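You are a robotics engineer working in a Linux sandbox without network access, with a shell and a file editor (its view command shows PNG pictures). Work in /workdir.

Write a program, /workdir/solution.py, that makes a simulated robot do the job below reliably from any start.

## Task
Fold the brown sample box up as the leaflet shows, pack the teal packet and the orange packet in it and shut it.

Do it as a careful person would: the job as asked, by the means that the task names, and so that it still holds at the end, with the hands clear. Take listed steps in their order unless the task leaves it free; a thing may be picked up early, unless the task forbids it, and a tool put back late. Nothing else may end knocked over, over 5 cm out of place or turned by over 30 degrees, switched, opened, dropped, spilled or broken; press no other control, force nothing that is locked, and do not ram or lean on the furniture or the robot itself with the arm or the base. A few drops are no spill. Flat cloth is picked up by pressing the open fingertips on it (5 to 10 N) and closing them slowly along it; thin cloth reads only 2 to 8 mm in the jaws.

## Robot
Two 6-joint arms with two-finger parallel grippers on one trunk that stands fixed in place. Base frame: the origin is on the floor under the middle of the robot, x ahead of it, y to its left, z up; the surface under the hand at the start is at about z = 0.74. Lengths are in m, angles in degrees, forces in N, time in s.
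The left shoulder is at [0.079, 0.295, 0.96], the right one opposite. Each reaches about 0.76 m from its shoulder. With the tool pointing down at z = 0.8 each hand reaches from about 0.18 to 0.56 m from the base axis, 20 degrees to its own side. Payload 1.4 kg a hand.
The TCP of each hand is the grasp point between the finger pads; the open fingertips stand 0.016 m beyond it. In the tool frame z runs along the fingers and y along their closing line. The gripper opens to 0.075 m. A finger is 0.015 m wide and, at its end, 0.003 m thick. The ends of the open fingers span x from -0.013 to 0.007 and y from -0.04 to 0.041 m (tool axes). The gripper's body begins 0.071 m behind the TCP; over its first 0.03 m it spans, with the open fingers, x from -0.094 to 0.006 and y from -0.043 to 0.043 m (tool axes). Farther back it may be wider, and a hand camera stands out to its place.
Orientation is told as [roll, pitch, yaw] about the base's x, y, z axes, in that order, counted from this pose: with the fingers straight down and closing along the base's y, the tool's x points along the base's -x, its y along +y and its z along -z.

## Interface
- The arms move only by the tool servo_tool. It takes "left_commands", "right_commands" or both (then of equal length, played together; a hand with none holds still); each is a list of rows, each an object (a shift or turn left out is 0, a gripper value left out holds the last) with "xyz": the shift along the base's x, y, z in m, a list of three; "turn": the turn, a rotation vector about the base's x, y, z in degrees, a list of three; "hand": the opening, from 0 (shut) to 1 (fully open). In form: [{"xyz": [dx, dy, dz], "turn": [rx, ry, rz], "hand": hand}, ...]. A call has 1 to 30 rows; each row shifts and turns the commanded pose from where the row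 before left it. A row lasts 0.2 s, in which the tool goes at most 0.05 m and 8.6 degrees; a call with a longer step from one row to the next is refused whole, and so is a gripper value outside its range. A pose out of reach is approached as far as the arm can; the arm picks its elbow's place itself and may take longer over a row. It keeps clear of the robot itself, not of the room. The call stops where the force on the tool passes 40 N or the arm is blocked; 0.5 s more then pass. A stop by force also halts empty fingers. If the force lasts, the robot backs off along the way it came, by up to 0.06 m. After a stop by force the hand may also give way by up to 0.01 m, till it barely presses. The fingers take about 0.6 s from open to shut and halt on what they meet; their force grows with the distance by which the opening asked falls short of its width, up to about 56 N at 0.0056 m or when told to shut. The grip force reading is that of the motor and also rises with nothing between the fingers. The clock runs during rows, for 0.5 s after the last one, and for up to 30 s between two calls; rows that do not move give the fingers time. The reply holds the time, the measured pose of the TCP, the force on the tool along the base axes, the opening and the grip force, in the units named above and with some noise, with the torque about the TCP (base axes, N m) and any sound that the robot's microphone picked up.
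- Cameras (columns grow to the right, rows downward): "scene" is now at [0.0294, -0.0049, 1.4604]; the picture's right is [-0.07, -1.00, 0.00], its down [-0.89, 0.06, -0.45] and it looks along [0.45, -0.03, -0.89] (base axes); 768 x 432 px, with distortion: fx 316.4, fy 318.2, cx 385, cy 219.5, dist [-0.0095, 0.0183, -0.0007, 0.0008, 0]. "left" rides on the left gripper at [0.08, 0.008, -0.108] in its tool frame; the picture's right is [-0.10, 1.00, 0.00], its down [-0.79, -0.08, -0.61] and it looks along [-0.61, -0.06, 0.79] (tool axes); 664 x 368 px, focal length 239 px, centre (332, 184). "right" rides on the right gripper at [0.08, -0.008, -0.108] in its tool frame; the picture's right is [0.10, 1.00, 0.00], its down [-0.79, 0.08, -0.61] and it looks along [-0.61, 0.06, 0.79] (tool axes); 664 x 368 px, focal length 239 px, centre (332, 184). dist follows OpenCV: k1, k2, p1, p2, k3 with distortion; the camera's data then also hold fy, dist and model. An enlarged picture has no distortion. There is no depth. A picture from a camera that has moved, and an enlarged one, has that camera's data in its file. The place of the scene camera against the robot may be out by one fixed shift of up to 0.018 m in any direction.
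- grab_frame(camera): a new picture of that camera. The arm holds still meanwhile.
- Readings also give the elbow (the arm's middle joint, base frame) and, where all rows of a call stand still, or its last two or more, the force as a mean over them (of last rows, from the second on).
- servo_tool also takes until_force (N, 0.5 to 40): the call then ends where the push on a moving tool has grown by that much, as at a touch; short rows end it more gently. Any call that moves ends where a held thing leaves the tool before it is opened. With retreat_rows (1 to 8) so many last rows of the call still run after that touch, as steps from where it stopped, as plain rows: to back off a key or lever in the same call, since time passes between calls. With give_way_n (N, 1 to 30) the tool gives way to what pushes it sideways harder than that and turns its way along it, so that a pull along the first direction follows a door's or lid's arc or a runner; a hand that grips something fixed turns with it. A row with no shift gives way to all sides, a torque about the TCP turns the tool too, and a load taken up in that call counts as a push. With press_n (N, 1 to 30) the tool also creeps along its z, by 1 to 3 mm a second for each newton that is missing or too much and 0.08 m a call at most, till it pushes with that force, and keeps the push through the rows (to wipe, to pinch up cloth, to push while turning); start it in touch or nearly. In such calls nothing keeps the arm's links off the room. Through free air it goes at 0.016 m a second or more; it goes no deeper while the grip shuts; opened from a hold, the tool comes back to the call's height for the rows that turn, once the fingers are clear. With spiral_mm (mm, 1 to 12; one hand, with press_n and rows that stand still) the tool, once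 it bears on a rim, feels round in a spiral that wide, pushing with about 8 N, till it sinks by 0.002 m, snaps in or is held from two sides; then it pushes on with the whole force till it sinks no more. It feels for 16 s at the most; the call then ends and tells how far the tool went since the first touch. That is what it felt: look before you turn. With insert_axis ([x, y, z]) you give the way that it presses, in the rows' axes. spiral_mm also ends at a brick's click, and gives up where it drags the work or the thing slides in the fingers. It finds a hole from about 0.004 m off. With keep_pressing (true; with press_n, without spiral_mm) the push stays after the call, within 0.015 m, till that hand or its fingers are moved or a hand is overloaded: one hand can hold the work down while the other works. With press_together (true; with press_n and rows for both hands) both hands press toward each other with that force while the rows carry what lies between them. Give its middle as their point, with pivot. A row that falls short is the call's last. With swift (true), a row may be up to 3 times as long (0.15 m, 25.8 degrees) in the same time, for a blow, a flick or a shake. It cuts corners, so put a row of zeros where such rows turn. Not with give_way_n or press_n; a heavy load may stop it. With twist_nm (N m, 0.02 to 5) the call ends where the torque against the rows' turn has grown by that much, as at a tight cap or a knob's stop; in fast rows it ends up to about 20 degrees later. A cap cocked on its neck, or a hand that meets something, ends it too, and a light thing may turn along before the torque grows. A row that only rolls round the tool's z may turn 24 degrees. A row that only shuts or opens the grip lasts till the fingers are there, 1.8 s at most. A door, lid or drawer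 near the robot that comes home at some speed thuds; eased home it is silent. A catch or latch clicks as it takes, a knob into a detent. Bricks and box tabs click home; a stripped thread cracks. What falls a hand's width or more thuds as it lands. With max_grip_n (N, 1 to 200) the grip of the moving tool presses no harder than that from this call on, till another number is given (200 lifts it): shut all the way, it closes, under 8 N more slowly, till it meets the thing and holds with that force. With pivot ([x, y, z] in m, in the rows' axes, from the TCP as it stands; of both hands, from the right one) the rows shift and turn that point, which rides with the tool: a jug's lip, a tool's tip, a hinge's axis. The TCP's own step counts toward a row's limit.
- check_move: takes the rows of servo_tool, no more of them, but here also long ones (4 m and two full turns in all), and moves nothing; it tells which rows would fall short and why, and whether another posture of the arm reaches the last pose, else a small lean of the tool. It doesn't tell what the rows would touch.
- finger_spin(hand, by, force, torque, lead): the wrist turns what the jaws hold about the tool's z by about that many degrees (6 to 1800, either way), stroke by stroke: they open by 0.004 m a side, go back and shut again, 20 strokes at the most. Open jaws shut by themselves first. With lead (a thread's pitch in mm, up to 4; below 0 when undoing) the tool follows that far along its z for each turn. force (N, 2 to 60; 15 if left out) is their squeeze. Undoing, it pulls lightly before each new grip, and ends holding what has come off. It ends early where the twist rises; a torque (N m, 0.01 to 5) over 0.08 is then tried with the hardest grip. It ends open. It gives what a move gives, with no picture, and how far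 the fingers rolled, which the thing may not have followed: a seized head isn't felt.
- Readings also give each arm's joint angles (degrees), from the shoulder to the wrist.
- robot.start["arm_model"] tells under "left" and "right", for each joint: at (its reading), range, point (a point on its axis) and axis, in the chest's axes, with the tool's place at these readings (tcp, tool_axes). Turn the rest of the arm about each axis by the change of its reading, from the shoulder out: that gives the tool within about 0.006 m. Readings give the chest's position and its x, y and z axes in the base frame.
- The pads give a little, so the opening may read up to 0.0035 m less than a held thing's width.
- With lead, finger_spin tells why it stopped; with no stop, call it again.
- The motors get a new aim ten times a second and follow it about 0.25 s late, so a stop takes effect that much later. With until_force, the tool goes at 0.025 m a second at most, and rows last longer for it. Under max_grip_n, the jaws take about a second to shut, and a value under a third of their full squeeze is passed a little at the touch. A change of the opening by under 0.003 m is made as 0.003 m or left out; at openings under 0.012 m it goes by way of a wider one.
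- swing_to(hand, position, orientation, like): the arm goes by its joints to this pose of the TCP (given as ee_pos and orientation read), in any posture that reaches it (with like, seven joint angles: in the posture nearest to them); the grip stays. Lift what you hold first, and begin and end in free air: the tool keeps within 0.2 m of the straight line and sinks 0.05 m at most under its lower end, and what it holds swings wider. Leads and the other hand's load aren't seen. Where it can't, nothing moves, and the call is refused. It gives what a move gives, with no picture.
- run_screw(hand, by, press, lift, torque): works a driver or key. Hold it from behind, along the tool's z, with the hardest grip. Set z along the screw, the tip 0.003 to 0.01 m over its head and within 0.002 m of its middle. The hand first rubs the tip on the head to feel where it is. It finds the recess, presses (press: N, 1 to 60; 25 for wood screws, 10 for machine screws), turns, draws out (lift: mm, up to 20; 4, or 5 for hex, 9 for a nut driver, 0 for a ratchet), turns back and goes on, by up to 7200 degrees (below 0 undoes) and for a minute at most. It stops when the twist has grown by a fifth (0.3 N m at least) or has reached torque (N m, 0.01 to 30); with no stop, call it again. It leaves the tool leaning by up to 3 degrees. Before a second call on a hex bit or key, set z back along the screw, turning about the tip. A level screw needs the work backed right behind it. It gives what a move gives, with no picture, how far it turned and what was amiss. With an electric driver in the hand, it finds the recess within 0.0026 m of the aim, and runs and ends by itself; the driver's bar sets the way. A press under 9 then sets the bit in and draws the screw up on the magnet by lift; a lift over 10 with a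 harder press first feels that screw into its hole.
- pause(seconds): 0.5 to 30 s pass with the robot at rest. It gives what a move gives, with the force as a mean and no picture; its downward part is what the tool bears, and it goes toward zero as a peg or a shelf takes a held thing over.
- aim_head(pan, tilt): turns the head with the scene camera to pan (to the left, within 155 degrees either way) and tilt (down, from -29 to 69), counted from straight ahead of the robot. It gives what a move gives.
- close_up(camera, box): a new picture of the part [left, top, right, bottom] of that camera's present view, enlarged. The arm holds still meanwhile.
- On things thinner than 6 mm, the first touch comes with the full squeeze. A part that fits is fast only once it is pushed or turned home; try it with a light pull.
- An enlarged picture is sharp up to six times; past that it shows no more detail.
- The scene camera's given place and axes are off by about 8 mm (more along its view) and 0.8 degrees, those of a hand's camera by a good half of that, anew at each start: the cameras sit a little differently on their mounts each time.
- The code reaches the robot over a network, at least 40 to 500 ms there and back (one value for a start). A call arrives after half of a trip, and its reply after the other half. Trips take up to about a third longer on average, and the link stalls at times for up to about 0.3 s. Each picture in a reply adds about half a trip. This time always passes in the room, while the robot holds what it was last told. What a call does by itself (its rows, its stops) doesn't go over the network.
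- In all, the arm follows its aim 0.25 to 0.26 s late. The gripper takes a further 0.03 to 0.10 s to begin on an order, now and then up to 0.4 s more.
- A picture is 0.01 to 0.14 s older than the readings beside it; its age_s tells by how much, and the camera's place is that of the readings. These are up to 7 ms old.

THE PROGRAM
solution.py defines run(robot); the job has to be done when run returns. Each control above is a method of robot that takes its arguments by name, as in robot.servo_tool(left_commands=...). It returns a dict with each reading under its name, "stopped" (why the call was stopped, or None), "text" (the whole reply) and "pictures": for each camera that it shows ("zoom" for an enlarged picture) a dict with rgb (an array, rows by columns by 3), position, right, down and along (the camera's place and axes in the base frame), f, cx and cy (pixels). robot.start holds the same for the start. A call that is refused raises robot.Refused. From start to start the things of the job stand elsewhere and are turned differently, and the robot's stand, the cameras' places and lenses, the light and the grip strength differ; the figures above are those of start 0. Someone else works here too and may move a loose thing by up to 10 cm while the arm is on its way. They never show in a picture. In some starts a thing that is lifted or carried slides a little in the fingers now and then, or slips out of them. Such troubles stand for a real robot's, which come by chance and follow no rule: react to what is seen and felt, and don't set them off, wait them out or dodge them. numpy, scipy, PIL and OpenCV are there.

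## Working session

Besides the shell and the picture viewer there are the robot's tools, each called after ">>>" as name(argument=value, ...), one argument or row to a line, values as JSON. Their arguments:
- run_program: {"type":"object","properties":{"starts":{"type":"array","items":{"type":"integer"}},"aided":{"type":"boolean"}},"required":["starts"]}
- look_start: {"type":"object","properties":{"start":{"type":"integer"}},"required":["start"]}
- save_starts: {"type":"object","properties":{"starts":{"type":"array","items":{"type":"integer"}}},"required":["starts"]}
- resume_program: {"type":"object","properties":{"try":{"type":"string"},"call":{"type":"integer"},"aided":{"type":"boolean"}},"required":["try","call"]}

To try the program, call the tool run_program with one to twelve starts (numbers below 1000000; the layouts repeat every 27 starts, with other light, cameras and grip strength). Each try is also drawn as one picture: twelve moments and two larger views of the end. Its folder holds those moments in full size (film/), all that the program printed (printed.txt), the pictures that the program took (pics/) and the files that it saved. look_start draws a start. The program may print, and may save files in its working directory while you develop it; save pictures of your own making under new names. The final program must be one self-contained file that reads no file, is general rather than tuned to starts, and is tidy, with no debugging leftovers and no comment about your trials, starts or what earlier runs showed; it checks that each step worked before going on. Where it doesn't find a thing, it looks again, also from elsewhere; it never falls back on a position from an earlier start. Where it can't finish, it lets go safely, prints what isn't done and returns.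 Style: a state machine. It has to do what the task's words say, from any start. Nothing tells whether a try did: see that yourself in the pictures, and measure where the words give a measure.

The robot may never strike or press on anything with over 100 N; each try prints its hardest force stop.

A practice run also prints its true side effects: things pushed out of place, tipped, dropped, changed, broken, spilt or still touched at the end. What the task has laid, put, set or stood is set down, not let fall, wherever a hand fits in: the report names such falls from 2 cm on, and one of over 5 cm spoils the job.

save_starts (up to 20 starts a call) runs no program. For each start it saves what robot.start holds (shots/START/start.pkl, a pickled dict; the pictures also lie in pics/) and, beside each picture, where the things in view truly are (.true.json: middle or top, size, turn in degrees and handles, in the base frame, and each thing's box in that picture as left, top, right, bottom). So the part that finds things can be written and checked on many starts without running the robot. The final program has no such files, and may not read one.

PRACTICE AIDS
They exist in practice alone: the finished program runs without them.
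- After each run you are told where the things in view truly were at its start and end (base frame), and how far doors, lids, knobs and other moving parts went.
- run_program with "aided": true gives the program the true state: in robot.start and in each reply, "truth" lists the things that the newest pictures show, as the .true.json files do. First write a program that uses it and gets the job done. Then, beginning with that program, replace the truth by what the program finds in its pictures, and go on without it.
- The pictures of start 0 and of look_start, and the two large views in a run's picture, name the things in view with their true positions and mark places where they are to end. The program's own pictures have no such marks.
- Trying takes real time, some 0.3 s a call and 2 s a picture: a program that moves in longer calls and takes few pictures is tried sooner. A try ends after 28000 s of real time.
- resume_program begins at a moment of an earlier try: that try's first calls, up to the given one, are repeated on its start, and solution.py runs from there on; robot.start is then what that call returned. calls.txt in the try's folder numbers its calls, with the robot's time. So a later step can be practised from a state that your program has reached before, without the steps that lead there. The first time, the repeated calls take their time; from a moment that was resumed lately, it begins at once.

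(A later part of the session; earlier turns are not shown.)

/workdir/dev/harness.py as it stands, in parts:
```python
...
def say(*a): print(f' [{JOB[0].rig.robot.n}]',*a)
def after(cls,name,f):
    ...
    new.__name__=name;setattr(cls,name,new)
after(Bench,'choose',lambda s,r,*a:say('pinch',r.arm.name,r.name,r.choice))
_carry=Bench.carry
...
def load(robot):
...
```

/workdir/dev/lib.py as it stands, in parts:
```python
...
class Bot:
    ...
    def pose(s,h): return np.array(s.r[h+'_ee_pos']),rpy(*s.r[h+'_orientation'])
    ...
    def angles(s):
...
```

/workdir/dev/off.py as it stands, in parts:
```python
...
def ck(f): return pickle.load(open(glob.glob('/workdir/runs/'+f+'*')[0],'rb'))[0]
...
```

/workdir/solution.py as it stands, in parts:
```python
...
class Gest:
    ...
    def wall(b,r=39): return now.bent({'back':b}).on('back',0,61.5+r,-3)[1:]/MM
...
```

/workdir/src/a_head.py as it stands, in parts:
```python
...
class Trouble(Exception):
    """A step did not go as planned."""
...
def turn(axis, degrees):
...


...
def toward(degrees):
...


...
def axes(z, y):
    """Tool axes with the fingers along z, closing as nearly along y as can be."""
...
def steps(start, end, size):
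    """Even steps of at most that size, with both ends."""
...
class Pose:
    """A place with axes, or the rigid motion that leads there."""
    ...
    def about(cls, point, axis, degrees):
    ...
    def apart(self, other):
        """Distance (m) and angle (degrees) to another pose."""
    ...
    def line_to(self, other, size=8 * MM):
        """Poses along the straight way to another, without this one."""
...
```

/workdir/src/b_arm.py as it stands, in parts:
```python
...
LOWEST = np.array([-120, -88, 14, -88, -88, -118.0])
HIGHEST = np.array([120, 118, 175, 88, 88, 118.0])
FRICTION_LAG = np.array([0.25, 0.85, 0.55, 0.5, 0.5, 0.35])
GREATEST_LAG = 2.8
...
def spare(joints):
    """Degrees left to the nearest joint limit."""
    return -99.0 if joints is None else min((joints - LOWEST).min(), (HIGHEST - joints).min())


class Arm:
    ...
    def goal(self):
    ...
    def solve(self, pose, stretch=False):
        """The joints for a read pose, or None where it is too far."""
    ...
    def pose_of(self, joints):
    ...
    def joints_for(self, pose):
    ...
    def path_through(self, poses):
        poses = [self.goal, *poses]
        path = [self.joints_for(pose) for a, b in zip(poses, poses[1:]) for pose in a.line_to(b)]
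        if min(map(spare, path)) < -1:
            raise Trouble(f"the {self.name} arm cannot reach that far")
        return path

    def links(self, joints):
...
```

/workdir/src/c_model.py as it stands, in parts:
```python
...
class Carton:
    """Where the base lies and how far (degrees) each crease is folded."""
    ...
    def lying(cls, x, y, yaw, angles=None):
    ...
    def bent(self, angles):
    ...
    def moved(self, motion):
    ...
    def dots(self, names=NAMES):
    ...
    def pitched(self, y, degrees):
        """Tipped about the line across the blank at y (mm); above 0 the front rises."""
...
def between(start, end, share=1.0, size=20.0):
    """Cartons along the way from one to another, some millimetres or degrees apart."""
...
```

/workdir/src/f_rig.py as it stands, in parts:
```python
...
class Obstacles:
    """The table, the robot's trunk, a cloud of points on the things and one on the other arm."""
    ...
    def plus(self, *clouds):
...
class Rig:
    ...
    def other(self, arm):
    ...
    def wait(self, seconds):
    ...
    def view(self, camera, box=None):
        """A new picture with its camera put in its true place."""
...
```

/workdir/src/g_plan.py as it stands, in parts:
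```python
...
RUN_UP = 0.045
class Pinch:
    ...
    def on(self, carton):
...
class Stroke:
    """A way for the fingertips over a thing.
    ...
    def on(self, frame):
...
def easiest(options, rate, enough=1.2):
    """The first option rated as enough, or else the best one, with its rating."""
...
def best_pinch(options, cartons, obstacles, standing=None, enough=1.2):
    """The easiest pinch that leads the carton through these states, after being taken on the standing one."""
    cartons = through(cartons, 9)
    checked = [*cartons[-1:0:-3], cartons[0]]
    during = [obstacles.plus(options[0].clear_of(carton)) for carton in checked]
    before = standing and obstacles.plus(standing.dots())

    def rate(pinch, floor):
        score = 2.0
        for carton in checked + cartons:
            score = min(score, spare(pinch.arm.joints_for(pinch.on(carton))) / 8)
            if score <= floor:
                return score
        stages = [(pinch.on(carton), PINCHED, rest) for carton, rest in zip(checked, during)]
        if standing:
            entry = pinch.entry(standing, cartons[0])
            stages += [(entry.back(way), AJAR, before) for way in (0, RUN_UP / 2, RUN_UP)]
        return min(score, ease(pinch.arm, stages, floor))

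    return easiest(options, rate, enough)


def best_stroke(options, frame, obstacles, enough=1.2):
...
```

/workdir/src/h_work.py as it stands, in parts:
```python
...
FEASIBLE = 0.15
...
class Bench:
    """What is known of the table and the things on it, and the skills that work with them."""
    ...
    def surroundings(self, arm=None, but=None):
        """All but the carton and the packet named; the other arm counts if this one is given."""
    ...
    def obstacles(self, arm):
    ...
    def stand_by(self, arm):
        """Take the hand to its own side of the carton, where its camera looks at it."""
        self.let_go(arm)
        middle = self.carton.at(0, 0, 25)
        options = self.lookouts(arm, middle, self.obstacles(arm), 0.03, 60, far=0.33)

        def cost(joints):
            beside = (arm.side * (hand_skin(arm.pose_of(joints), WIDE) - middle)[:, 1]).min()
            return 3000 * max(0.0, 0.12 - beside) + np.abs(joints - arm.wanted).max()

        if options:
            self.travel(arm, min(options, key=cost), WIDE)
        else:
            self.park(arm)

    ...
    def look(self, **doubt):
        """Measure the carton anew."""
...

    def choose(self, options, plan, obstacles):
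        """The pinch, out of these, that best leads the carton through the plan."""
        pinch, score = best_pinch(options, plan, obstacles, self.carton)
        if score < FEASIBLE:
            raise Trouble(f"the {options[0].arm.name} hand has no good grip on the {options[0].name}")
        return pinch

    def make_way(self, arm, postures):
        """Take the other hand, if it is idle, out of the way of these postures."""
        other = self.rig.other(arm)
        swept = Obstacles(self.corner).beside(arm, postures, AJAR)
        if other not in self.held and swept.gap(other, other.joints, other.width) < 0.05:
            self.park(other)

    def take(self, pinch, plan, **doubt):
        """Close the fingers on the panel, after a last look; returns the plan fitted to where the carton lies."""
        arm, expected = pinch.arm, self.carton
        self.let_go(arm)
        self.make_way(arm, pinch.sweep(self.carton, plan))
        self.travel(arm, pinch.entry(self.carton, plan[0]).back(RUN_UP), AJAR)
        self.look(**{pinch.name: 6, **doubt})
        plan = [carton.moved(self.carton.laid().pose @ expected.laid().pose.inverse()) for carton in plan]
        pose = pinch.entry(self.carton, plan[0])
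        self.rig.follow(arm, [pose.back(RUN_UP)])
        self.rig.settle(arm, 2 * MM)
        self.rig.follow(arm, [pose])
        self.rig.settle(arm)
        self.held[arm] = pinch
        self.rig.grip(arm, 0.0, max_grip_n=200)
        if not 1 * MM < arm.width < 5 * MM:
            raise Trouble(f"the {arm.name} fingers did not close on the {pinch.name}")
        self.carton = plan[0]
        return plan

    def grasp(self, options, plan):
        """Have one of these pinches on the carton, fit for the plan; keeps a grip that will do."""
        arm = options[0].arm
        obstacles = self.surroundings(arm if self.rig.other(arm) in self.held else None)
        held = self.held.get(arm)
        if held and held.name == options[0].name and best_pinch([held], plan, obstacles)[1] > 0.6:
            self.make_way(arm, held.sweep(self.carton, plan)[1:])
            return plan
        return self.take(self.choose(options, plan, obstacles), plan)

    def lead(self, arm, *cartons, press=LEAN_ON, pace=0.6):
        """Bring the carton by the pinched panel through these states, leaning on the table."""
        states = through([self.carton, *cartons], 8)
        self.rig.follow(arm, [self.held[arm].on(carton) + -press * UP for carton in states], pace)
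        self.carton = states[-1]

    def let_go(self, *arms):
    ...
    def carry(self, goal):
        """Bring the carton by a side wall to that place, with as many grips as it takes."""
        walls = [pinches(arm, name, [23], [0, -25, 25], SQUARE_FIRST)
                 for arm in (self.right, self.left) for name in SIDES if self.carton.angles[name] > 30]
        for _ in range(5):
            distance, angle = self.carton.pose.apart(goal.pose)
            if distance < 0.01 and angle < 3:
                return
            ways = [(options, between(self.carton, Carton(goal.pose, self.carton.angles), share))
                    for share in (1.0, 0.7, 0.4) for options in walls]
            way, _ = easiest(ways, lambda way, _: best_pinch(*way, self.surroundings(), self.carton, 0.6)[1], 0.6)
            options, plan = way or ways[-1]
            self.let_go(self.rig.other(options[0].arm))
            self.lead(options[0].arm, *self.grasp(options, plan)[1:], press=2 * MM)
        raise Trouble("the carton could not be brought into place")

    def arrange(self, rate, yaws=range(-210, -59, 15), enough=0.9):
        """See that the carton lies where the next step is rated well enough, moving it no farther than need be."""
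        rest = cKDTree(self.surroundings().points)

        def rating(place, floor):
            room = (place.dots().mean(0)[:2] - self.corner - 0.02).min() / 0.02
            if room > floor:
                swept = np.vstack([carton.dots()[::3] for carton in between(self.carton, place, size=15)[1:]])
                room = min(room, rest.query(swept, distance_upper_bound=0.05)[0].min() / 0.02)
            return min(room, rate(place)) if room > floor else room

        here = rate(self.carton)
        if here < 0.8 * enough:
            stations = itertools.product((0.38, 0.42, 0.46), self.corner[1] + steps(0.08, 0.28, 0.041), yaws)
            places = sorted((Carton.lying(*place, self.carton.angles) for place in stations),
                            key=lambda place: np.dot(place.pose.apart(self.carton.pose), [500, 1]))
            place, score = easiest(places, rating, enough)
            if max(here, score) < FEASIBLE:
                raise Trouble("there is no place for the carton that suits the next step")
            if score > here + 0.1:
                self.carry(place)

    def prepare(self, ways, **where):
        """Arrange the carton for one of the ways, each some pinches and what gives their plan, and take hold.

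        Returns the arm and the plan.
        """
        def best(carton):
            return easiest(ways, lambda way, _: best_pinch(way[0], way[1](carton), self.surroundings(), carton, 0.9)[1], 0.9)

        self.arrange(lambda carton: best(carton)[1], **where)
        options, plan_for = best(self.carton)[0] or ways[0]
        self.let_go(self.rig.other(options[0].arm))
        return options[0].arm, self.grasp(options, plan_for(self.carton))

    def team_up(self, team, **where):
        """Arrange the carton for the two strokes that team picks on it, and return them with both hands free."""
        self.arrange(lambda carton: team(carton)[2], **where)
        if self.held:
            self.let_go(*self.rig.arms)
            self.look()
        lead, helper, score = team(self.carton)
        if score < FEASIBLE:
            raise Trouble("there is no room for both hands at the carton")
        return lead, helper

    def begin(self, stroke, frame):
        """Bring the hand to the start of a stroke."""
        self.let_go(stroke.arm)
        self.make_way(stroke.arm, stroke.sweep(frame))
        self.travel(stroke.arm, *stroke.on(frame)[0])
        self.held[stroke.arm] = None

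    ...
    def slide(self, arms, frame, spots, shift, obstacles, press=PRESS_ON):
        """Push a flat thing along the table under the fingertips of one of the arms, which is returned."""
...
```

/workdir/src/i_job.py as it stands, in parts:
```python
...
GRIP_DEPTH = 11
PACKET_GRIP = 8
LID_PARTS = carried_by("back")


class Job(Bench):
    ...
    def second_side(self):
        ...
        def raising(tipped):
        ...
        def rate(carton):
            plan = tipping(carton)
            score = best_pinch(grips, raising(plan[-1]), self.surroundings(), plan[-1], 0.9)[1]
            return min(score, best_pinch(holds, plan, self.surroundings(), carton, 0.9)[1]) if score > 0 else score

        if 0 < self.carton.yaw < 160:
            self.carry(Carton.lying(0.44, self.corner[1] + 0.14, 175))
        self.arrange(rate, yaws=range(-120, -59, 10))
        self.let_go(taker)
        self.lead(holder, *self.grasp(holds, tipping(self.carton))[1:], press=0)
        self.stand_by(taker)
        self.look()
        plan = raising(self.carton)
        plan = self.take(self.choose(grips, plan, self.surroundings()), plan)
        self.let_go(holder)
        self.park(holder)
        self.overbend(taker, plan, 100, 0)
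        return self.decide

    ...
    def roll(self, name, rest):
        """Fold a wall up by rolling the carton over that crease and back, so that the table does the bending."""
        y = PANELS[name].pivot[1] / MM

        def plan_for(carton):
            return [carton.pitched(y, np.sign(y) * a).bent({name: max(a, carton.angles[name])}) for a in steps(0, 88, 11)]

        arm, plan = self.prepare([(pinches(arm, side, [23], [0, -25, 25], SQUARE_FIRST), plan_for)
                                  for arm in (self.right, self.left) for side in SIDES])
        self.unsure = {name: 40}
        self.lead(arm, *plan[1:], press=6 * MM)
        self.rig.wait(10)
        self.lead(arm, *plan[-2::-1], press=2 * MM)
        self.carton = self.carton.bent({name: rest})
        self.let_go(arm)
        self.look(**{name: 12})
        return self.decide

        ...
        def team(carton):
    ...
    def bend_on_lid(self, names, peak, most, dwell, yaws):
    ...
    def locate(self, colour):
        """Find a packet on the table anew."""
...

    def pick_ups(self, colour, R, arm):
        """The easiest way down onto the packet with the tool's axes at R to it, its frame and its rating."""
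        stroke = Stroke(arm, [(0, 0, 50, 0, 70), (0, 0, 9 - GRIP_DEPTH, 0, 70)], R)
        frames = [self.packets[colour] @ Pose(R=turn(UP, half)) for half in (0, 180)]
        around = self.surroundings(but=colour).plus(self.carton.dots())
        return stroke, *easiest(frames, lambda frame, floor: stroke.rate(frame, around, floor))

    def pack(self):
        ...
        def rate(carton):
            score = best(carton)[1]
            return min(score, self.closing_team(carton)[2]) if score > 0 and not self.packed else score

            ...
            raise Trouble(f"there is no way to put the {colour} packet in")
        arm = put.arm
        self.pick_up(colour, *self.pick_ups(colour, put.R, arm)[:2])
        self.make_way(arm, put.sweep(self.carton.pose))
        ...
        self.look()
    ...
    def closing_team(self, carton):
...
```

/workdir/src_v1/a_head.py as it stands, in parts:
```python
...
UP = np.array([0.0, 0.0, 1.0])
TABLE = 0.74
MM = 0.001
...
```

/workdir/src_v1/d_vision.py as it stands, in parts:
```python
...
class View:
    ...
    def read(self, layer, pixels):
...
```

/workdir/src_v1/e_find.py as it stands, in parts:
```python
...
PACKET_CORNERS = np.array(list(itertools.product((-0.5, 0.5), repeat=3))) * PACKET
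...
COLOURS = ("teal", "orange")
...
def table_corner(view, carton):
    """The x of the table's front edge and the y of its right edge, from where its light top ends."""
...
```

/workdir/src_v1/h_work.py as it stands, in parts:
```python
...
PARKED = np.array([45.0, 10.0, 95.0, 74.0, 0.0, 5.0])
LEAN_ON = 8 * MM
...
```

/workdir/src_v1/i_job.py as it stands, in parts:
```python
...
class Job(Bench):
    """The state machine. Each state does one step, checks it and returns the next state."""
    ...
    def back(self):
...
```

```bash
s=s.replace("    try:\n        while state:","    JOB[0]=job\n    try:\n        while state:")
s=s.replace("            save(job,state.__name__ if state else 'end')\n","            if state!=job.decide: save(job,state.__name__ if state else 'end')\n")
s=s.replace("def tell(c): return f\"({c.pose.p[0]:.3f},{c.pose.p[1]:.3f},{c.pose.p[2]:.3f}) yaw {c.yaw:.1f} tilt {np.degrees(np.arccos(min(1,c.pose.R[2,2]))):.1f} \"+' '.join(f'{SHORT[n]}={a:.0f}' for n,a in c.angles.items() if abs(a)>.7)",
"def tell(c): return f\"({c.pose.p[0]*1e3:.0f},{c.pose.p[1]*1e3:.0f}) yaw {c.yaw:.1f} \"+(f'tilt {c.tilt:.0f} ' if c.tilt>.5 else '')+' '.join(f'{SHORT[n]}={a:.0f}' for n,a in c.angles.items() if abs(a)>1.5 and not(c.angles['inner']>93 and n[0] in 'sfti' and n!='flap' or c.angles['back']>25 and 'ear' in n))")
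open('dev/harness.py','w').write(s)
E
cat > dev/dry.py <<'E'
"""dry.py LAYOUTS: planning only, perfect robot"""
exec(open('/workdir/dev/off.py').read())
import signal
def drive(rig,paths,pace=1,openings=None):
    for arm,path in paths.items():
        arm.wanted=arm.joints=path[-1];arm.pose=arm.goal
        if openings and arm in openings: arm.opening=arm.width=openings[arm]
    rig.robot.n+=1
Rig.drive=drive;Rig.settle=lambda *a:None;Rig.wait=lambda *a:None;Rig.insist=lambda s,arm,pose,*a:s.follow(arm,[pose])
def grip(rig,arm,o,**k):
    arm.opening=arm.width=o;h=JOB[0].held.get(arm)
    if o==0 and k: arm.width=.048 if k['max_grip_n']<20 else .0085 if h.name=='front' else .002;rig.clicks+=2
Rig.grip=grip
rng=np.random.default_rng(1)
def look(job,**k):
    c=job.carton
    if c.tilt<1 and not job.held: job.carton=Carton.lying(*(c.pose.p[:2]+rng.normal(0,.003,2)),c.yaw+rng.normal(0,1.2),c.angles)
Job.look=look;Job.locate=lambda s,c:None
Rig.view=lambda *a:None
def find_packet(v,colour,*a): return JOB[0].packets.get(colour)
_slide=Job.slide
def slide(s,arms,frame,spots,shift,*a):
    r=_slide(s,arms,frame,spots,shift,*a)
    for c,p in s.packets.items():
        if p is frame: s.packets[c]=p+.8*shift;LOG.append('DRAG')
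    return r
Job.slide=slide
LOG=[]
def say(*a):
    if a[0]=='carry to': LOG.append(f'>({a[1][0]*100:.0f},{a[1][1]*100:.0f},{a[2]})')
    elif a[0]=='pinch': LOG.append(a[1][0].upper())
def T(): return ''
AB=dict(first_side='s1',second_side='s2',square_side='sq',turn_ear='ear',raise_front='fr',lock_front='lock',raise_back='bk',raise_wing='w',square_wing='W',bend_flap='fl',bend_lid='lid')
def dry(k):
    job=pickle.load(open(f'/workdir/dev/stock/{k}.pkl','rb'));JOB[0]=job;LOG.clear();job.rig.robot=types.SimpleNamespace(n=0)
    for k_,v in Job(types.SimpleNamespace(start=st0)).__dict__.items(): job.__dict__.setdefault(k_,v)
    t0=time.time();n=0
    try:
        while n<45:
            st=job.decide();n+=1
            if not st: break
            LOG.append(' '+AB.get(st.__name__,st.__name__)+':');t=time.time();st()
            if time.time()-t>25: LOG.append(f'[{time.time()-t:.0f}s]')
        else: LOG.append(' LOOP')
    except Trouble as e:
        LOG.append(f' FAIL {e} {[f.name for f in traceback.extract_tb(sys.exc_info()[2])][1:]} {tell(job.carton)}');pickle.dump(job,open(f'/tmp/dry_{k}.pkl','wb'))
    print(k,np.round(job.corner,2),''.join(LOG),f'| {time.time()-t0:.0f}s carries {sum(l[0]==">" for l in LOG)}',flush=True)
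if __name__=='__main__':
    for k in sys.argv[1:]: dry(int(k))
E
cat dev/e5.py | head -30; ls shots | tr '\n' ' '
```

```text
from lib import *
def cases():
    out=[]
    P=np.array([.53,-.03,.743])
    for g in (0.,1.):
        for a in (0,30,45,55,65,72,80,86):
            s,c=np.sin(np.radians(a)),np.cos(np.radians(a));e=unit([1,.15,0])
            R=frame(e*s-[0,0,c],y=-(-e*c-[0,0,s]))
            out.append(('y',a,g,P if a>30 else np.array([.42,-.05,.743]),R,np.array([0,-.0375*g,.016])))
    for a in (0,15,30,45,55):
        s,c=np.sin(np.radians(a)),np.cos(np.radians(a));e=unit([.15,-1,0])
        out.append(('-x',a,0.,np.array([.40,-.13,.743]),frame(e*s-[0,0,c],x=(e*c+[0,0,s])),np.array([0,0,.016])))
    for a in (15,30,45,55):
        s,c=np.sin(np.radians(a)),np.cos(np.radians(a));e=unit([1,.15,0])
        out.append(('+x',a,0.,P-[.05,0,0],frame(e*s-[0,0,c],x=-(e*c+[0,0,s])),np.array([0,0,.016])))
    return out
def run(robot):
    b=Bot(robot)
    b.go(left=[([.3,.45,1.0],None)])
    for nm,a,g,P,R,off in cases():
        if margin('right',P-R@off+[0,0,.09],R)<2 or margin('right',P-R@off,R)<2: print('skip',nm,a);continue
        b.go(right=[(b.cmd['right'][0]+[0,0,.05],None),(P-R@off+[0,0,.09],R,g)])
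        z=.05
        for k in range(8):
            b.go(right=[(P-R@off+[0,0,z],R)],v=.015);p,Rm=b.pose('right');h=(p+Rm@off)[2]-.743
            if h-z>.014:break
            z-=.012
        print(nm,a,g,'tip height',round(h*1000,1),'tilt',round(np.degrees(np.arccos(-Rm[2,2])),1),b.r['right_contact_force'][2])
        b.go(right=[(P-R@off+[0,0,.06],R)])
0 1 10 11 12 13 14 15 16 17 18 19 2 20 21 22 23 24 25 26 3 4 5 6 7 8 9 
```

```bash
cd /workdir; mkdir -p dev/stock; cat > dev/mkstock.py <<'E'
exec(open('/workdir/dev/off.py').read())
D=pickle.load(open('/workdir/dev/layouts.pkl','rb'))
for k,b,sp,t,o in D:
    st=pickle.load(open(f'/workdir/shots/{k}/start.pkl','rb'))
    job=Job(types.SimpleNamespace(start=st));job.carton=Carton.lying(*b)
    job.rig.call=lambda *a,**k:st
    v=job.rig.view('scene');del job.rig.call
    job.corner=np.array(sp[:2])-[.243,.488] if sp else np.array(table_corner(v,job.carton))
    if not sp: job.corner=np.round((job.corner-[.007,.022])/.05)*.05+[.007,.022]
    job.packets={c:Pose([p[0],p[1],TABLE+.009],turn(UP,p[2])) for c,p in zip(COLOURS,(t,o))}
    j0=ck('024_start0/ck_0048');job.things=j0.things+[*(job.corner-j0.corner),0]
    for a in job.rig.arms: a.joints=a.wanted=PARKED*[a.side,1,1,1,1,a.side];a.pose=a.goal
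    job.rig.robot=None
    pickle.dump(job,open(f'/workdir/dev/stock/{k}.pkl','wb'));print(k,job.corner,end='; ')
E
python3 dev/mkstock.py; echo; time (python3 dev/dry.py 0 & python3 dev/dry.py 2; wait)
```

```text
0 [ 0.207 -0.178]; 1 [ 0.157 -0.228]; 2 [ 0.307 -0.328]; 3 [ 0.257 -0.278]; 4 [ 0.207 -0.278]; 5 [ 0.257 -0.278]; 6 [ 0.257 -0.178]; 7 [ 0.257 -0.278]; 8 [ 0.157 -0.178]; 9 [ 0.207 -0.228]; 10 [ 0.207 -0.228]; 11 [ 0.307 -0.278]; 12 [ 0.307 -0.128]; 13 [ 0.207 -0.178]; 14 [ 0.257 -0.278]; 15 [ 0.207 -0.278]; 16 [ 0.257 -0.278]; 17 [ 0.207 -0.278]; 18 [ 0.307 -0.278]; 19 [ 0.157 -0.228]; 20 [ 0.307 -0.278]; 21 [ 0.257 -0.178]; 22 [ 0.207 -0.178]; 23 [ 0.157 -0.228]; 24 [ 0.157 -0.128]; 25 [ 0.157 -0.128]; 26 [ 0.207 -0.178]; 
2 [ 0.31 -0.33]  s1: s1:R s2:RL sq:R sq:>(42,-17,-135)RL ear:R ear:R ear:R ear:>(42,-21,-180)RR fr:R lock:>(42,-21,165)R bk:>(38,-21,-165)RR w:>(38,-21,-150)RR w:>(42,-25,-45)RR FAIL the right arm cannot reach that far ['raise_wing', 'bend_on_lid', 'prepare', 'grasp', 'take', 'follow', 'path_through'] (422,-244) yaw -47.8 b=38 w+=58 | 20s carries 6
0 [ 0.21 -0.18]  s1: s1:R s2:RL sq:L sq:>(38,-6,-90)RR ear:>(38,-6,-75)RL ear:>(42,-6,-75)RL ear:>(42,-6,-105)RR ear:>(42,-6,-120)RR fr:>(42,-6,-150)RR lock: bk:>(38,-6,-135)RR w:R w:>(38,-6,-90)RL W:>(38,-6,-90)RR W:>(38,-6,-75)RR fl:>(38,-6,-45)RL lid:>(38,-6,-30)RL pack: pack:>(38,-6,-45)R shut:>(38,-6,-45) FAIL there is no room for both hands at the carton ['shut', 'team_up'] (385,-60) yaw -47.9 b=38 l=38 fl=52 w+=85 w-=86 | 24s carries 14
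real	0m24.917s
user	0m45.395s
sys	0m0.351s
```

```bash
cd /workdir; python3 - <<'E'
s=open('src/h_work.py').read()
a=s.index('    def arrange(');b=s.index('    def prepare(')
s=s[:a]+'''    def best_place(self, rate, yaws):
        """The nearest place on the table where the carton is rated well even if it lies a little askew."""
        rest = cKDTree(self.surroundings().points)

        def rating(place, floor):
            score = (place.dots().mean(0)[:2] - self.corner - 0.02).min() / 0.02
            if score > floor:
                swept = np.vstack([carton.dots()[::3] for carton in between(self.carton, place, size=15)[1:]])
                score = min(score, rest.query(swept, distance_upper_bound=0.05)[0].min() / 0.02)
            for askew in (-3, 3):
                if score > max(floor, 0.0):
                    score = min(score, rate(place.moved(Pose.about(place.pose.p, UP, askew))))
            return score

        stations = itertools.product((0.38, 0.42, 0.46), self.corner[1] + steps(0.08, 0.28, 0.041), yaws)
        places = sorted((Carton.lying(*place, self.carton.angles) for place in stations),
                        key=lambda place: np.dot(place.pose.apart(self.carton.pose), [500, 1]))
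        return easiest(places, rating, 0.8)

    def arrange(self, rate, yaws=range(-210, -59, 15)):
        """See that the carton lies where the next step is rated well enough."""
        for wanted in (0.65, 0.4, FEASIBLE):
            here = rate(self.carton)
            if here >= wanted:
                return
            place, score = self.best_place(rate, yaws)
            if score > max(here + 0.1, FEASIBLE):
                self.carry(place)
        if rate(self.carton) < FEASIBLE:
            raise Trouble("there is no place for the carton that suits the next step")

'''+s[b:]
s=s.replace('''        for _ in range(5):
            distance, angle = self.carton.pose.apart(goal.pose)
            if distance < 0.01 and angle < 3:
                return
''','''        for _ in range(5):
''')
s=s.replace('''            self.let_go(self.rig.other(options[0].arm))
            self.lead(options[0].arm, *self.grasp(options, plan)[1:], press=2 * MM)
''','''            arm = options[0].arm
            self.lead(arm, *self.grasp(options, plan)[1:], press=2 * MM)
            self.let_go(arm)
            self.look()
            distance, angle = self.carton.pose.apart(goal.pose)
            if distance < 0.025 and angle < 8:
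                return
''')
a=s.index('        """Have one of these pinches');b=s.index('    def lead(')
s=s[:a]+'''        """Take the pinch, out of these, that best leads the carton through the plan."""
        pinch, score = best_pinch(options, plan, self.surroundings(), self.carton)
        if score < FEASIBLE:
            raise Trouble(f"the {options[0].arm.name} hand has no good grip on the {options[0].name}")
        return self.take(pinch, plan)

'''+s[b:]
s=s[:s.index('    def choose(')]+s[s.index('    def make_way'):]
s=s.replace('''        self.let_go(self.rig.other(options[0].arm))
        return options[0].arm''','''        return options[0].arm''')
s=s.replace('''        if self.held:
            self.let_go(*self.rig.arms)
            self.look()
        lead, helper, score = team(self.carton)
        if score < FEASIBLE:
            raise Trouble("there is no room for both hands at the carton")
        return lead, helper
''','''        return team(self.carton)[:2]
''').replace(', and return them with both hands free.',', and return them.')
s=s.replace("        self.let_go(arm)\n        self.make_way(arm, pinch","        self.make_way(arm, pinch").replace("        self.let_go(stroke.arm)\n        self.make_way(stroke","        self.make_way(stroke").replace("        self.let_go(arm)\n        middle =","        middle =")
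open('src/h_work.py','w').write(s)
s=open('src/i_job.py').read()
s=s.replace("        self.let_go(taker)\n","").replace('''        plan = raising(self.carton)
        plan = self.take(self.choose(grips, plan, self.surroundings()), plan)
''','''        plan = self.grasp(grips, raising(self.carton))
''').replace('''        self.let_go(*self.rig.arms)
        put, score = best(self.carton)
        if score < FEASIBLE:
            raise Trouble(f"there is no way to put the {colour} packet in")
''','''        put = best(self.carton)[0]
''')
open('src/i_job.py','w').write(s)
s=open('dev/harness.py').read()
s=s.replace("after(Bench,'choose',lambda s,r,*a:say('pinch',r.arm.name,r.name,r.choice))","_take=Bench.take\ndef take(s,r,*a,**k): say('pinch',r.arm.name,r.name,r.choice);return _take(s,r,*a,**k)\nBench.take=take")
open('dev/harness.py','w').write(s)
E
time (python3 dev/dry.py $(seq 0 2 26) > /tmp/d0.txt & python3 dev/dry.py $(seq 1 2 26) > /tmp/d1.txt; wait); sort -n /tmp/d0.txt /tmp/d1.txt | sed 's/>([^)]*)/>/g' | cut -c1-420
```

```text
0 [ 0.21 -0.18]  s1: s1:R s2:RL sq:L sq:>RR ear:>RR ear:>RR ear:>RR ear:>RR fr:>RR lock: bk:>RR w:R w:>RL W:R W:R W:R W:R W:L W:>RR fl:>RL lid:>RL pack: pack:>R>R shut: press_home: | 44s carries 13
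1 [ 0.16 -0.23]  s1: s1:R s2:RL sq:R sq:>RL ear:R ear:>RR ear:>RR ear:R fr:>RR lock:>R>R bk:>RR w:R w:>RL W:R W:R fl:L lid:>RL pack:>L pack: shut: press_home: | 54s carries 10
2 [ 0.31 -0.33]  s1: s1:R s2:RL sq:R sq:>RL ear:R ear:R ear:R ear:>RR fr:R lock:>R bk:>RR w:R w:>RR W:>RR W:R fl:L lid:>RL FAIL the left arm cannot reach that far ['bend_lid', 'let_go', 'follow', 'path_through'] (380,-125) yaw -45.5 b=38 l=38 fl=52 w+=100 w-=100 | 22s carries 7
3 [ 0.26 -0.28]  s1: s1:R s2:RL sq:R sq:>RL ear:R ear:R ear:R ear:>RR fr:R lock: bk:>RR w:R w:>RR W:R W:>RR fl:L lid:>RL FAIL the left arm cannot reach that far ['bend_lid', 'let_go', 'follow', 'path_through'] (385,-122) yaw -43.3 b=38 l=38 fl=52 w+=100 w-=100 | 22s carries 6
4 [ 0.21 -0.28]  s1: s1: s1:R s2:>RR FAIL the right arm cannot reach that far ['second_side', 'carry', 'carry', 'let_go', 'follow', 'path_through'] (426,-141) yaw 136.8 s-=50 | 2s carries 1
5 [ 0.26 -0.28]  s1: s1:R s2:RL sq:R sq:>RL ear:R ear:R ear:R ear:>RR fr:R lock: bk:>RR w:R w:>RR W:>RR W:R fl:L lid:>RL FAIL the left arm cannot reach that far ['bend_lid', 'let_go', 'follow', 'path_through'] (380,-113) yaw -41.3 b=38 l=38 fl=52 w+=100 w-=100 | 19s carries 6
6 [ 0.26 -0.18]  s1: s1:R s2:RL sq:R sq:>RL ear:R ear:R ear:>RR ear:>RR fr:>RR lock: bk:>RR w:R w:>RL W:>RR W:>RR fl:L lid:>RL pack: pack:>R shut: press_home: | 43s carries 10
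7 [ 0.26 -0.28]  s1: s1:R s2:RL sq:R sq:>RL ear:R ear:R ear:R ear:>RR fr:R lock: bk:R w:R w:>RL W:R W:>RR fl:L lid:>RL pack: FAIL there is no place for the carton that suits the next step ['pack', 'arrange'] (418,-74) yaw -32.1 b=38 l=38 fl=52 w+=89 w-=85 | 27s carries 5
8 [ 0.16 -0.18]  s1: s1:R s2:RL sq:R sq:>RL ear:R ear:>RR ear:>RR ear:R fr:>RR lock: bk:R w:R w:>RL W:R W:R fl:L lid:>RL pack: pack: FAIL there is no place for the carton that suits the next step ['pack', 'arrange'] (366,-29) yaw -33.2 b=38 l=38 fl=52 w+=88 w-=86 | 31s carries 6
9 [ 0.21 -0.23]  s1: s1: s1:R s2:RL sq:R sq:>RL FAIL the left arm cannot reach that far ['square_side', 'overbend', 'lead', 'follow', 'path_through'] (378,-106) yaw -123.2 s+=86 s-=50 | 3s carries 1
10 [ 0.21 -0.23]  s1: s1: s1:R s2:RL sq:L FAIL the left arm cannot reach that far ['square_side', 'overbend', 'lead', 'follow', 'path_through'] (398,-105) yaw -125.1 s+=50 s-=50 | 2s carries 0
11 [ 0.31 -0.28]  s1: s1:R s2:RL FAIL the right arm cannot reach that far ['second_side', 'let_go', 'follow', 'path_through'] (443,-138) yaw -74.3 tilt 18 s+=50 s-=15 | 2s carries 0
12 [ 0.31 -0.13]  s1: s1:R s2:RL sq:L sq:>RR ear:>RR ear:R ear:>RR ear:>RR fr:>RL lock: bk:>RL w:>RR w:>LL W:>RL W:L W:>RL W:>RL fl:>RL lid:>RL pack:DRAG pack: FAIL a thing that has to be moved is out of reach ['pack', 'slide', 'slide'] (380,144) yaw -12.9 b=38 l=38 fl=52 w+=86 w-=85 | 33s carries 13
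13 [ 0.21 -0.18]  s1: s1: s1:R s2:RL sq:L sq:>RR ear:>RR ear:R ear:>RR ear:>RR fr:>RR lock: bk:>RR w:R w:>RL W:>RR W:R fl:>RL lid:>RL pack:>R pack: shut: press_home: | 39s carries 11
14 [ 0.26 -0.28]  s1: s1: s1:R s2:RL sq:>RL sq:>RR ear:>RR ear:R ear:>RR ear:>RR fr:R lock: bk:>RR w:R w:>RR W:R FAIL the right arm cannot reach that far ['square_wing', 'bend_on_lid', 'overbend', 'lead', 'follow', 'path_through'] (460,-154) yaw -34.2 b=38 w+=58 w-=58 | 20s carries 7
15 [ 0.21 -0.28]  s1: s1:R s2:>RRL sq:R sq:>RL ear:R ear:R ear:R ear:>RR fr:R lock:>R bk:>RR w:R w:>RR W:R W:R fl:L lid:>RL pack:DRAG pack:>R pack:>R shut:>R press_home: | 31s carries 10
16 [ 0.26 -0.28]  s1: s1: s1:R s2:RL sq:R sq:>RL ear:R ear:R ear:>RR ear:>RR fr:>RR lock: bk:>RR w:R w:>RR W:>RR W:R fl:L lid:>RL pack: pack:>R shut:>R press_home: | 29s carries 10
17 [ 0.21 -0.28]  s1: s1: s1:R s2:RL sq:>RL sq:>RR ear:R ear:R ear:R ear:>RR fr:R lock:>R bk:>RR w:R w:>RR W:>RR W:>RR fl:>RL lid:>RL FAIL the left arm cannot reach that far ['bend_lid', 'let_go', 'follow', 'path_through'] (407,-81) yaw -28.0 b=38 l=38 fl=52 w+=100 w-=100 | 25s carries 10
18 [ 0.31 -0.28]  s1: s1:R s2:RL sq:R sq:>RL ear:R ear:R ear:R ear:>RR fr:>RR lock: bk:>RR w:R w:>RL W:R W:R FAIL the right arm cannot reach that far ['square_wing', 'bend_on_lid', 'prepare', 'grasp', 'take', 'take', 'follow', 'path_through'] (375,-86) yaw -71.7 b=38 w+=88 w-=54 | 18s carries 5
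19 [ 0.16 -0.23]  s1: s1: s1:R s2:RL sq:R sq:>RL ear:R ear:>RR ear:>RR ear:R fr:>RR lock:>R bk:R w:R w:>RL W:R W:>RR fl:L lid:>RL FAIL the left arm cannot reach that far ['bend_lid', 'let_go', 'follow', 'path_through'] (384,-102) yaw -31.5 b=38 l=38 fl=52 w+=100 w-=100 | 38s carries 8
20 [ 0.31 -0.28]  s1: s1:R s2:RL FAIL the right arm cannot reach that far ['second_side', 'let_go', 'follow', 'path_through'] (446,-163) yaw -95.4 tilt 18 s+=50 s-=15 | 1s carries 0
21 [ 0.26 -0.18]  s1: s1:R s2:RL sq:L sq:>RR ear:>RR ear:R ear:>RR ear:>RR fr:>RR lock: bk:R w:R w:>RL W:R W:R W:L W:>RR fl:>RL lid:>RL pack: pack: shut: press_home: | 32s carries 9
22 [ 0.21 -0.18]  s1: s1:R s2:RL sq:R sq:L ear:R ear:>RR ear:>RR ear:>RR fr:>RR lock: bk:R w:R w:>RL W:R W:R fl:>RL lid:L pack: pack: shut: press_home: | 27s carries 6
23 [ 0.16 -0.23]  s1: s1:R s2:>RR FAIL the right arm cannot reach that far ['second_side', 'carry', 'carry', 'let_go', 'follow', 'path_through'] (443,-86) yaw 134.2 s-=50 | 1s carries 1
24 [ 0.16 -0.13]  s1: s1: s1:R s2:RL FAIL the right arm cannot reach that far ['second_side', 'let_go', 'follow', 'path_through'] (404,-9) yaw -81.4 tilt 18 s+=50 s-=15 | 2s carries 0
25 [ 0.16 -0.13]  s1: s1:R s2:RL sq:L sq:>RR ear:L ear:R FAIL the right arm cannot reach that far ['turn_ear', 'prepare', 'grasp', 'take', 'take', 'follow', 'path_through'] (386,-1) yaw -88.0 s+=86 s-=89 be-=86 | 4s carries 1
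26 [ 0.21 -0.18]  s1:R s2:>R FAIL the right arm cannot reach that far ['second_side', 'carry', 'carry', 'lead', 'follow', 'path_through'] (480,-52) yaw 84.3 s-=50 | 0s carries 1
real	4m57.815s
user	9m30.057s
sys	0m1.884s
```

```bash
cd /workdir; python3 - <<'E'
s=open('src/b_arm.py').read()
s=s.replace('''    """Degrees left to the nearest joint limit."""
    return -99.0 if joints is None else min((joints - LOWEST).min(), (HIGHEST - joints).min())''','''    """Degrees left to the nearest joint limit, or millimetres to full stretch."""
    if joints is None:
        return -99.0
    return min((joints - LOWEST).min(), (HIGHEST - joints).min(), 64.5 * math.radians(joints[2] - LOWEST[2]) ** 2)''')
s=s.replace('''        poses = [self.goal, *poses]
        path = [self.joints_for(pose) for a, b in zip(poses, poses[1:]) for pose in a.line_to(b)]
        if min(map(spare, path)) < -1:
            raise Trouble(f"the {self.name} arm cannot reach that far")
        return path
''','''        """The joints along straight lines through the poses, or as near to them as the arm gets."""
        poses = [self.goal, *poses]
        poses = [pose for a, b in zip(poses, poses[1:]) for pose in a.line_to(b)]
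        path = [np.clip(self.solve(pose, stretch=True) - self.errors, LOWEST + INSIDE, HIGHEST - INSIDE) for pose in poses]
        if any(self.pose_of(joints).apart(pose)[0] > 0.015 for joints, pose in zip(path, poses)):
            raise Trouble(f"the {self.name} arm cannot reach that far")
        return path
''')
s=s.replace('FRICTION_LAG = ','INSIDE = np.array([0.5, 0.5, 5, 0.5, 0.5, 0.5])\nFRICTION_LAG = ',1)
open('src/b_arm.py','w').write(s)
s=open('src/g_plan.py').read()
s=s.replace('''    before = standing and obstacles.plus(standing.dots())
''','''    before = standing and obstacles.plus(standing.dots())
    released = cartons[-1].bent({options[0].name: min(cartons[-1].angles[options[0].name], 100)})
''').replace('''        score = 2.0
        for carton in checked + cartons:
''','''        score = min(2.0, 0.5 + spare(pinch.arm.joints_for(pinch.on(released).back(RUN_UP))) / 8)
        for carton in checked + cartons:
''')
open('src/g_plan.py','w').write(s)
s=open('src/i_job.py').read()
s=s.replace('''            return [carton.pitched(y, np.sign(y) * a).bent({name: max(a, carton.angles[name])}) for a in steps(0, 88, 11)]
''','''            return [carton.pitched(y, np.sign(y) * a).bent({name: max(a, carton.angles[name])})
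                    for a in 88 - np.abs(steps(-88, 88, 11))]
''').replace('self.lead(arm, *plan[1:], press=6 * MM)\n        self.rig.wait(10)\n        self.lead(arm, *plan[-2::-1], press=2 * MM)','self.lead(arm, *plan[1:9], press=6 * MM)\n        self.rig.wait(10)\n        self.lead(arm, *plan[9:], press=2 * MM)')
a=s.index('    def pick_ups(');b=s.index('        arm = put.arm')
s=s[:a]+'''    def pick_ups(self, colour, packet, arm, R):
        """The way down onto a packet with the tool's axes at R to it, the easier of its two frames and the rating."""
        stroke = Stroke(arm, [(0, 0, 50, 0, 70), (0, 0, 9 - GRIP_DEPTH, 0, 70)], R)
        frames = [packet @ Pose(R=turn(UP, half)) for half in (0, 180)]
        around = self.surroundings(but=colour).plus(self.carton.dots())
        return stroke, *easiest(frames, lambda frame, floor: stroke.rate(frame, around, floor))

    def grips_on(self, colour, packet):
        """Each arm and tool axes by which the packet can be taken across its width."""
        grips = [(arm, turn(ACROSS, lean) @ axes(-UP, flip * ACROSS))
                 for lean in (15, 0, 30, -15) for arm in self.rig.arms for flip in (1, -1)]
        return [grip for grip in grips if self.pick_ups(colour, packet, *grip)[2] > 0.4]

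    def draw_near(self, colour):
        """Slide a packet that is hard to take toward the nearest place where it is easy."""
        packet, around = self.packets[colour], self.surroundings(but=colour).plus(self.carton.dots())
        rest = cKDTree(around.points)

        def rate(shift, _):
            swept = np.vstack([packet(PACKET_CORNERS) + part * shift for part in (0.25, 0.5, 0.75, 1)])
            free = min(rest.query(swept)[0].min(), (swept[:, :2] - self.corner).min()) > 0.012
            return len(self.grips_on(colour, packet + 0.75 * shift)) if free else -1

        shift, count = easiest([far * toward(way) for far in (0.04, 0.08, 0.12, 0.16) for way in range(0, 360, 20)], rate, 4)
        if count < 1:
            raise Trouble(f"there is no room to take the {colour} packet")
        self.stand_by(self.slide(self.rig.arms, packet, [(0, 0, 9)], shift, around, LEAN_ON))
        return self.decide

    def pack(self):
        """Set a packet down in one half of the box, its fingers sliding down close to the wall."""
        halves = [-np.sign(pose.p[0]) for pose in self.packed.values()] or [1, -1]
        ways = {}
        for colour in [colour for colour in COLOURS if colour not in self.packed]:
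            self.locate(colour)
            grips = self.grips_on(colour, self.packets[colour])
            if len(grips) < 2:
                return self.draw_near(colour)
            ways[colour] = [[Stroke(arm, [(half * x, 5, z, 0, 54) for x, z in SETTING_DOWN], R) for arm, R in grips]
                            for half in halves]

        def best(carton, options):
            return best_stroke(options, carton.pose, Obstacles(self.corner, self.things).plus(carton.dots(LID_PARTS)), 0.9)

        def rate(carton):
            score = min(best(carton, options)[1] for own in ways.values() for options in own)
            return min(score, self.closing_team(carton)[2]) if score > 0 and not self.packed else score

        self.arrange(rate, yaws=range(-210, 31, 15))
        colour = min(ways, key=lambda colour: np.linalg.norm(self.packets[colour].p - self.carton.pose.p))
        put = best(self.carton, ways[colour][0])[0]
'''+s[b:].replace("self.pick_ups(colour, put.R, arm)[:2]","self.pick_ups(colour, self.packets[colour], arm, put.R)[:2]")
s=s.replace('PACKET_GRIP = 8\n','PACKET_GRIP = 8\nSETTING_DOWN = [(22, 80), (22, 40), (32, 30), (28, 19.5 - GRIP_DEPTH)]\n')
open('src/i_job.py','w').write(s)
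E
cat > dev/x.py <<'E'
def exp(self):
    self.held={}
    for name,dw in (('wing-',240),('wing+',120)):
        self.bend_on_lid([name],140,154,dw,range(-150,-29,15))
    return self.decide
Job.exp=exp
_init=Job.decide
def decide(s): s.locked=True;return _init(s)
Job.decide=decide
E
python3 dev/build.py truth 'ck=runs/050_start0/ck_0511*' goto=exp x=dev/x.py
```

```text
(no output)
```

>>> resume_program(
  try="050_start0",
  call=511,
  aided=true,
)

```text
start 0: the program ran to its end; ended at 1946 s after 119 calls; force stops 0; side effects: none; picture: runs/062_start0/film.png
truly, at the start (base frame, m): brown sample box middle [0.386, -0.034, 0.741], turned -114.0 degrees; teal packet middle [0.317, 0.179, 0.749], turned -1.0 degrees; brown sample box inside top [0.388, -0.035, 0.743], turned -114.0 degrees; orange packet middle [0.532, 0.175, 0.749], turned -48.0 degrees; brown sample box right side middle [0.348, -0.122, 0.741], turned to -0.0 degrees (shut 90.0, open 0.0); brown sample box right front ear middle [0.268, -0.086, 0.741], turned to -0.0 degrees (shut 90.0, open 0.0); spool of white cord middle [0.45, 0.31, 0.763], turned 180.0 degrees; brown sample box front wall middle [0.308, 0.0, 0.741], turned to -0.0 degrees (shut 90.0, open 0.0); brown sample box wall top middle [0.283, 0.011, 0.741], turned to -0.0 degrees (shut 90.0, open 0.0); brown sample box right back ear middle [0.426, -0.156, 0.741], turned to 0.0 degrees (shut 90.0, open 0.0); brown sample box inner wall middle [0.258, 0.022, 0.741], turned to 0.0 degrees (shut 90.0, open 0.0); brown sample box left front ear middle [0.345, 0.088, 0.741], turned to -0.0 degrees (shut 90.0, open 0.0); brown sample box back wall middle [0.465, -0.069, 0.741], turned to -0.0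 degrees (shut 90.0, open 0.0); brown sample box left side middle [0.425, 0.053, 0.741], turned to -0.0 degrees (shut 90.0, open 0.0); brown sample box left back ear middle [0.503, 0.019, 0.741], turned to 0.0 degrees (shut 90.0, open 0.0); brown sample box right lid wing middle [0.507, -0.18, 0.741], turned to 0.0 degrees (shut 90.0, open 0.0)
truly, at the end (base frame, m): brown sample box middle [0.4, -0.073, 0.742], turned -41.0 degrees; teal packet middle [0.317, 0.179, 0.749], turned -1.0 degrees; orange packet middle [0.532, 0.175, 0.749], turned -48.0 degrees; brown sample box left lid wing middle [0.413, 0.046, 0.834], turned to 86.4 degrees (shut 90.0, open 0.0); brown sample box lid flap middle [0.479, 0.018, 0.896], turned to 52.6 degrees (shut 90.0, open 0.0); brown sample box lid middle [0.476, 0.014, 0.826], turned to 33.7 degrees (shut 90.0, open 0.0); brown sample box left back ear middle [0.405, 0.0, 0.766], turned to 89.1 degrees (shut 90.0, open 0.0); brown sample box right lid wing middle [0.516, -0.042, 0.834], turned to 88.2 degrees (shut 90.0, open 0.0); brown sample box left side middle [0.346, -0.027, 0.766], turned to 89.4 degrees (shut 90.0, open 0.0); brown sample box back wall middle [0.453, -0.013, 0.757], turned to 39.2 degrees (shut 90.0, open 0.0); brown sample box right back ear middle [0.472, -0.058, 0.766], turned to 89.0 degrees (shut 90.0, open 0.0); brown sample box wall top middle [0.362, -0.118, 0.79], turned to 80.9 degrees (shut 90.0, open 0.0); brown sample box left front ear middle [0.33, -0.09, 0.766], turned to 89.6 degrees (shut 90.0, open 0.0); brown sample box inner wall middle [0.365, -0.115, 0.767], turned to 98.1 degrees (shut 90.0, open 0.0); brown sample box front wall middle [0.36, -0.12, 0.766], turned to 89.5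 degrees (shut 90.0, open 0.0); brown sample box right side middle [0.455, -0.12, 0.766], turned to 89.6 degrees (shut 90.0, open 0.0)
truly, parts that move: brown sample box right side turns from 90 (shut) to 0 (open) degrees: -0 at the start, -0 to 89.7 on the way, 89.6 at the end; brown sample box right front ear turns from 90 (shut) to 0 (open) degrees: -0 at the start, -0 to 89.6 on the way, 89.6 at the end; brown sample box front wall turns from 90 (shut) to 0 (open) degrees: -0 at the start, -0 to 89.5 on the way, 89.5 at the end; brown sample box wall top turns from 90 (shut) to 0 (open) degrees: -0 at the start, -0 to 80.9 on the way, 80.9 at the end; brown sample box right back ear turns from 90 (shut) to 0 (open) degrees: 0 at the start, 0 to 89.1 on the way, 89 at the end; brown sample box inner wall turns from 90 (shut) to 0 (open) degrees: 0 at the start, 0 to 98.2 on the way, 98.1 at the end; brown sample box left front ear turns from 90 (shut) to 0 (open) degrees: -0 at the start, -0 to 89.6 on the way, 89.6 at the end; brown sample box back wall turns from 90 (shut) to 0 (open) degrees: -0 at the start, -0 to 39.2 on the way, 39.2 at the end
 [511] pinch right wing- (22, 20, 0, -1)
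 [516] look: expected (384,-65) yaw -61.0 b=36 w+=85 w-=83 
        truth    (384,-65) yaw -61.0 b=36 w+=85 w-=83
 [535] held 240 (390,-65) yaw -61.9 tilt 1 b=36 w+=85 w-=144
 [542] look: expected (384,-65) yaw -61.0 b=36 w+=85 w-=86 
        truth    (387,-65) yaw -60.6 b=36 w+=85 w-=86
 [542] pinch right wing+ (22, -20, 0, 1)
 [547] look: expected (387,-65) yaw -60.6 b=36 w+=85 w-=86 
        truth    (387,-65) yaw -60.6 b=36 w+=85 w-=86
   ?? settle right left 2.9mm 0.4deg [ 0.1 -0.1 -0.2  0.  -0.2 -0.1]
 [560] held 120 (389,-63) yaw -59.5 tilt 3 b=36 l=3 w+=144 w-=86
 [567] look: expected (387,-65) yaw -60.6 b=36 w+=86 w-=86 
        truth    (383,-61) yaw -60.5 b=36 w+=88 w-=86
=== 567 t=1841 bend_flap
 [567] carry to [ 0.38  -0.061] -45
 [567] pinch right side+ (23, 0, 0, 1)
 [572] look: expected (383,-61) yaw -60.5 b=36 w+=88 w-=86 
        truth    (383,-61) yaw -60.5 b=36 w+=88 w-=86
 [587] look: expected (380,-61) yaw -45.0 b=36 w+=88 w-=86 
        truth    (382,-65) yaw -45.8 b=36 w+=88 w-=86
 [587] pinch left flap (22, -20, 45, -1)
 [592] look: expected (382,-65) yaw -45.8 b=36 w+=88 w-=86 
        truth    (382,-65) yaw -45.8 b=36 w+=88 w-=86
 [607] look: expected (382,-65) yaw -45.8 b=36 fl=52 w+=88 w-=86 
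        truth    (381,-67) yaw -46.3 b=35 fl=53 w+=88 w-=86
=== 607 t=1897 bend_lid
 [607] pinch left wing- (19, 0, -45, 1)
 [612] look: expected (381,-67) yaw -46.3 b=35 fl=53 w+=88 w-=86 
        truth    (381,-67) yaw -46.3 b=35 fl=53 w+=88 w-=86
   ?? settle left left 5.1mm 0.7deg [-0.1 -0.1  0.8 -0.   0.1 -0. ]
 [622] held 15 (391,-64) yaw -46.2 tilt 30 b=31 l=67 fl=53 w+=88 w-=86
 [629] look: expected (381,-67) yaw -46.3 b=35 l=38 fl=53 w+=88 w-=86 
        truth    (400,-73) yaw -40.6 b=39 l=34 fl=53 w+=88 w-=86
=== 629 t=1944 pack
FAIL Trouble('the teal packet is not to be seen') ['pack:1803', 'locate:1766']
     l err [ 4.5 -0.4  4. ] [-1.1 -0.7  0.1] w 0.0339 F [-3.5, 7.1, -0.9]
     r err [-1.   2.4  2.6] [-1.3 -0.2  0.1] w 0.0749 F [1.7, -1.2, 0.6]
```

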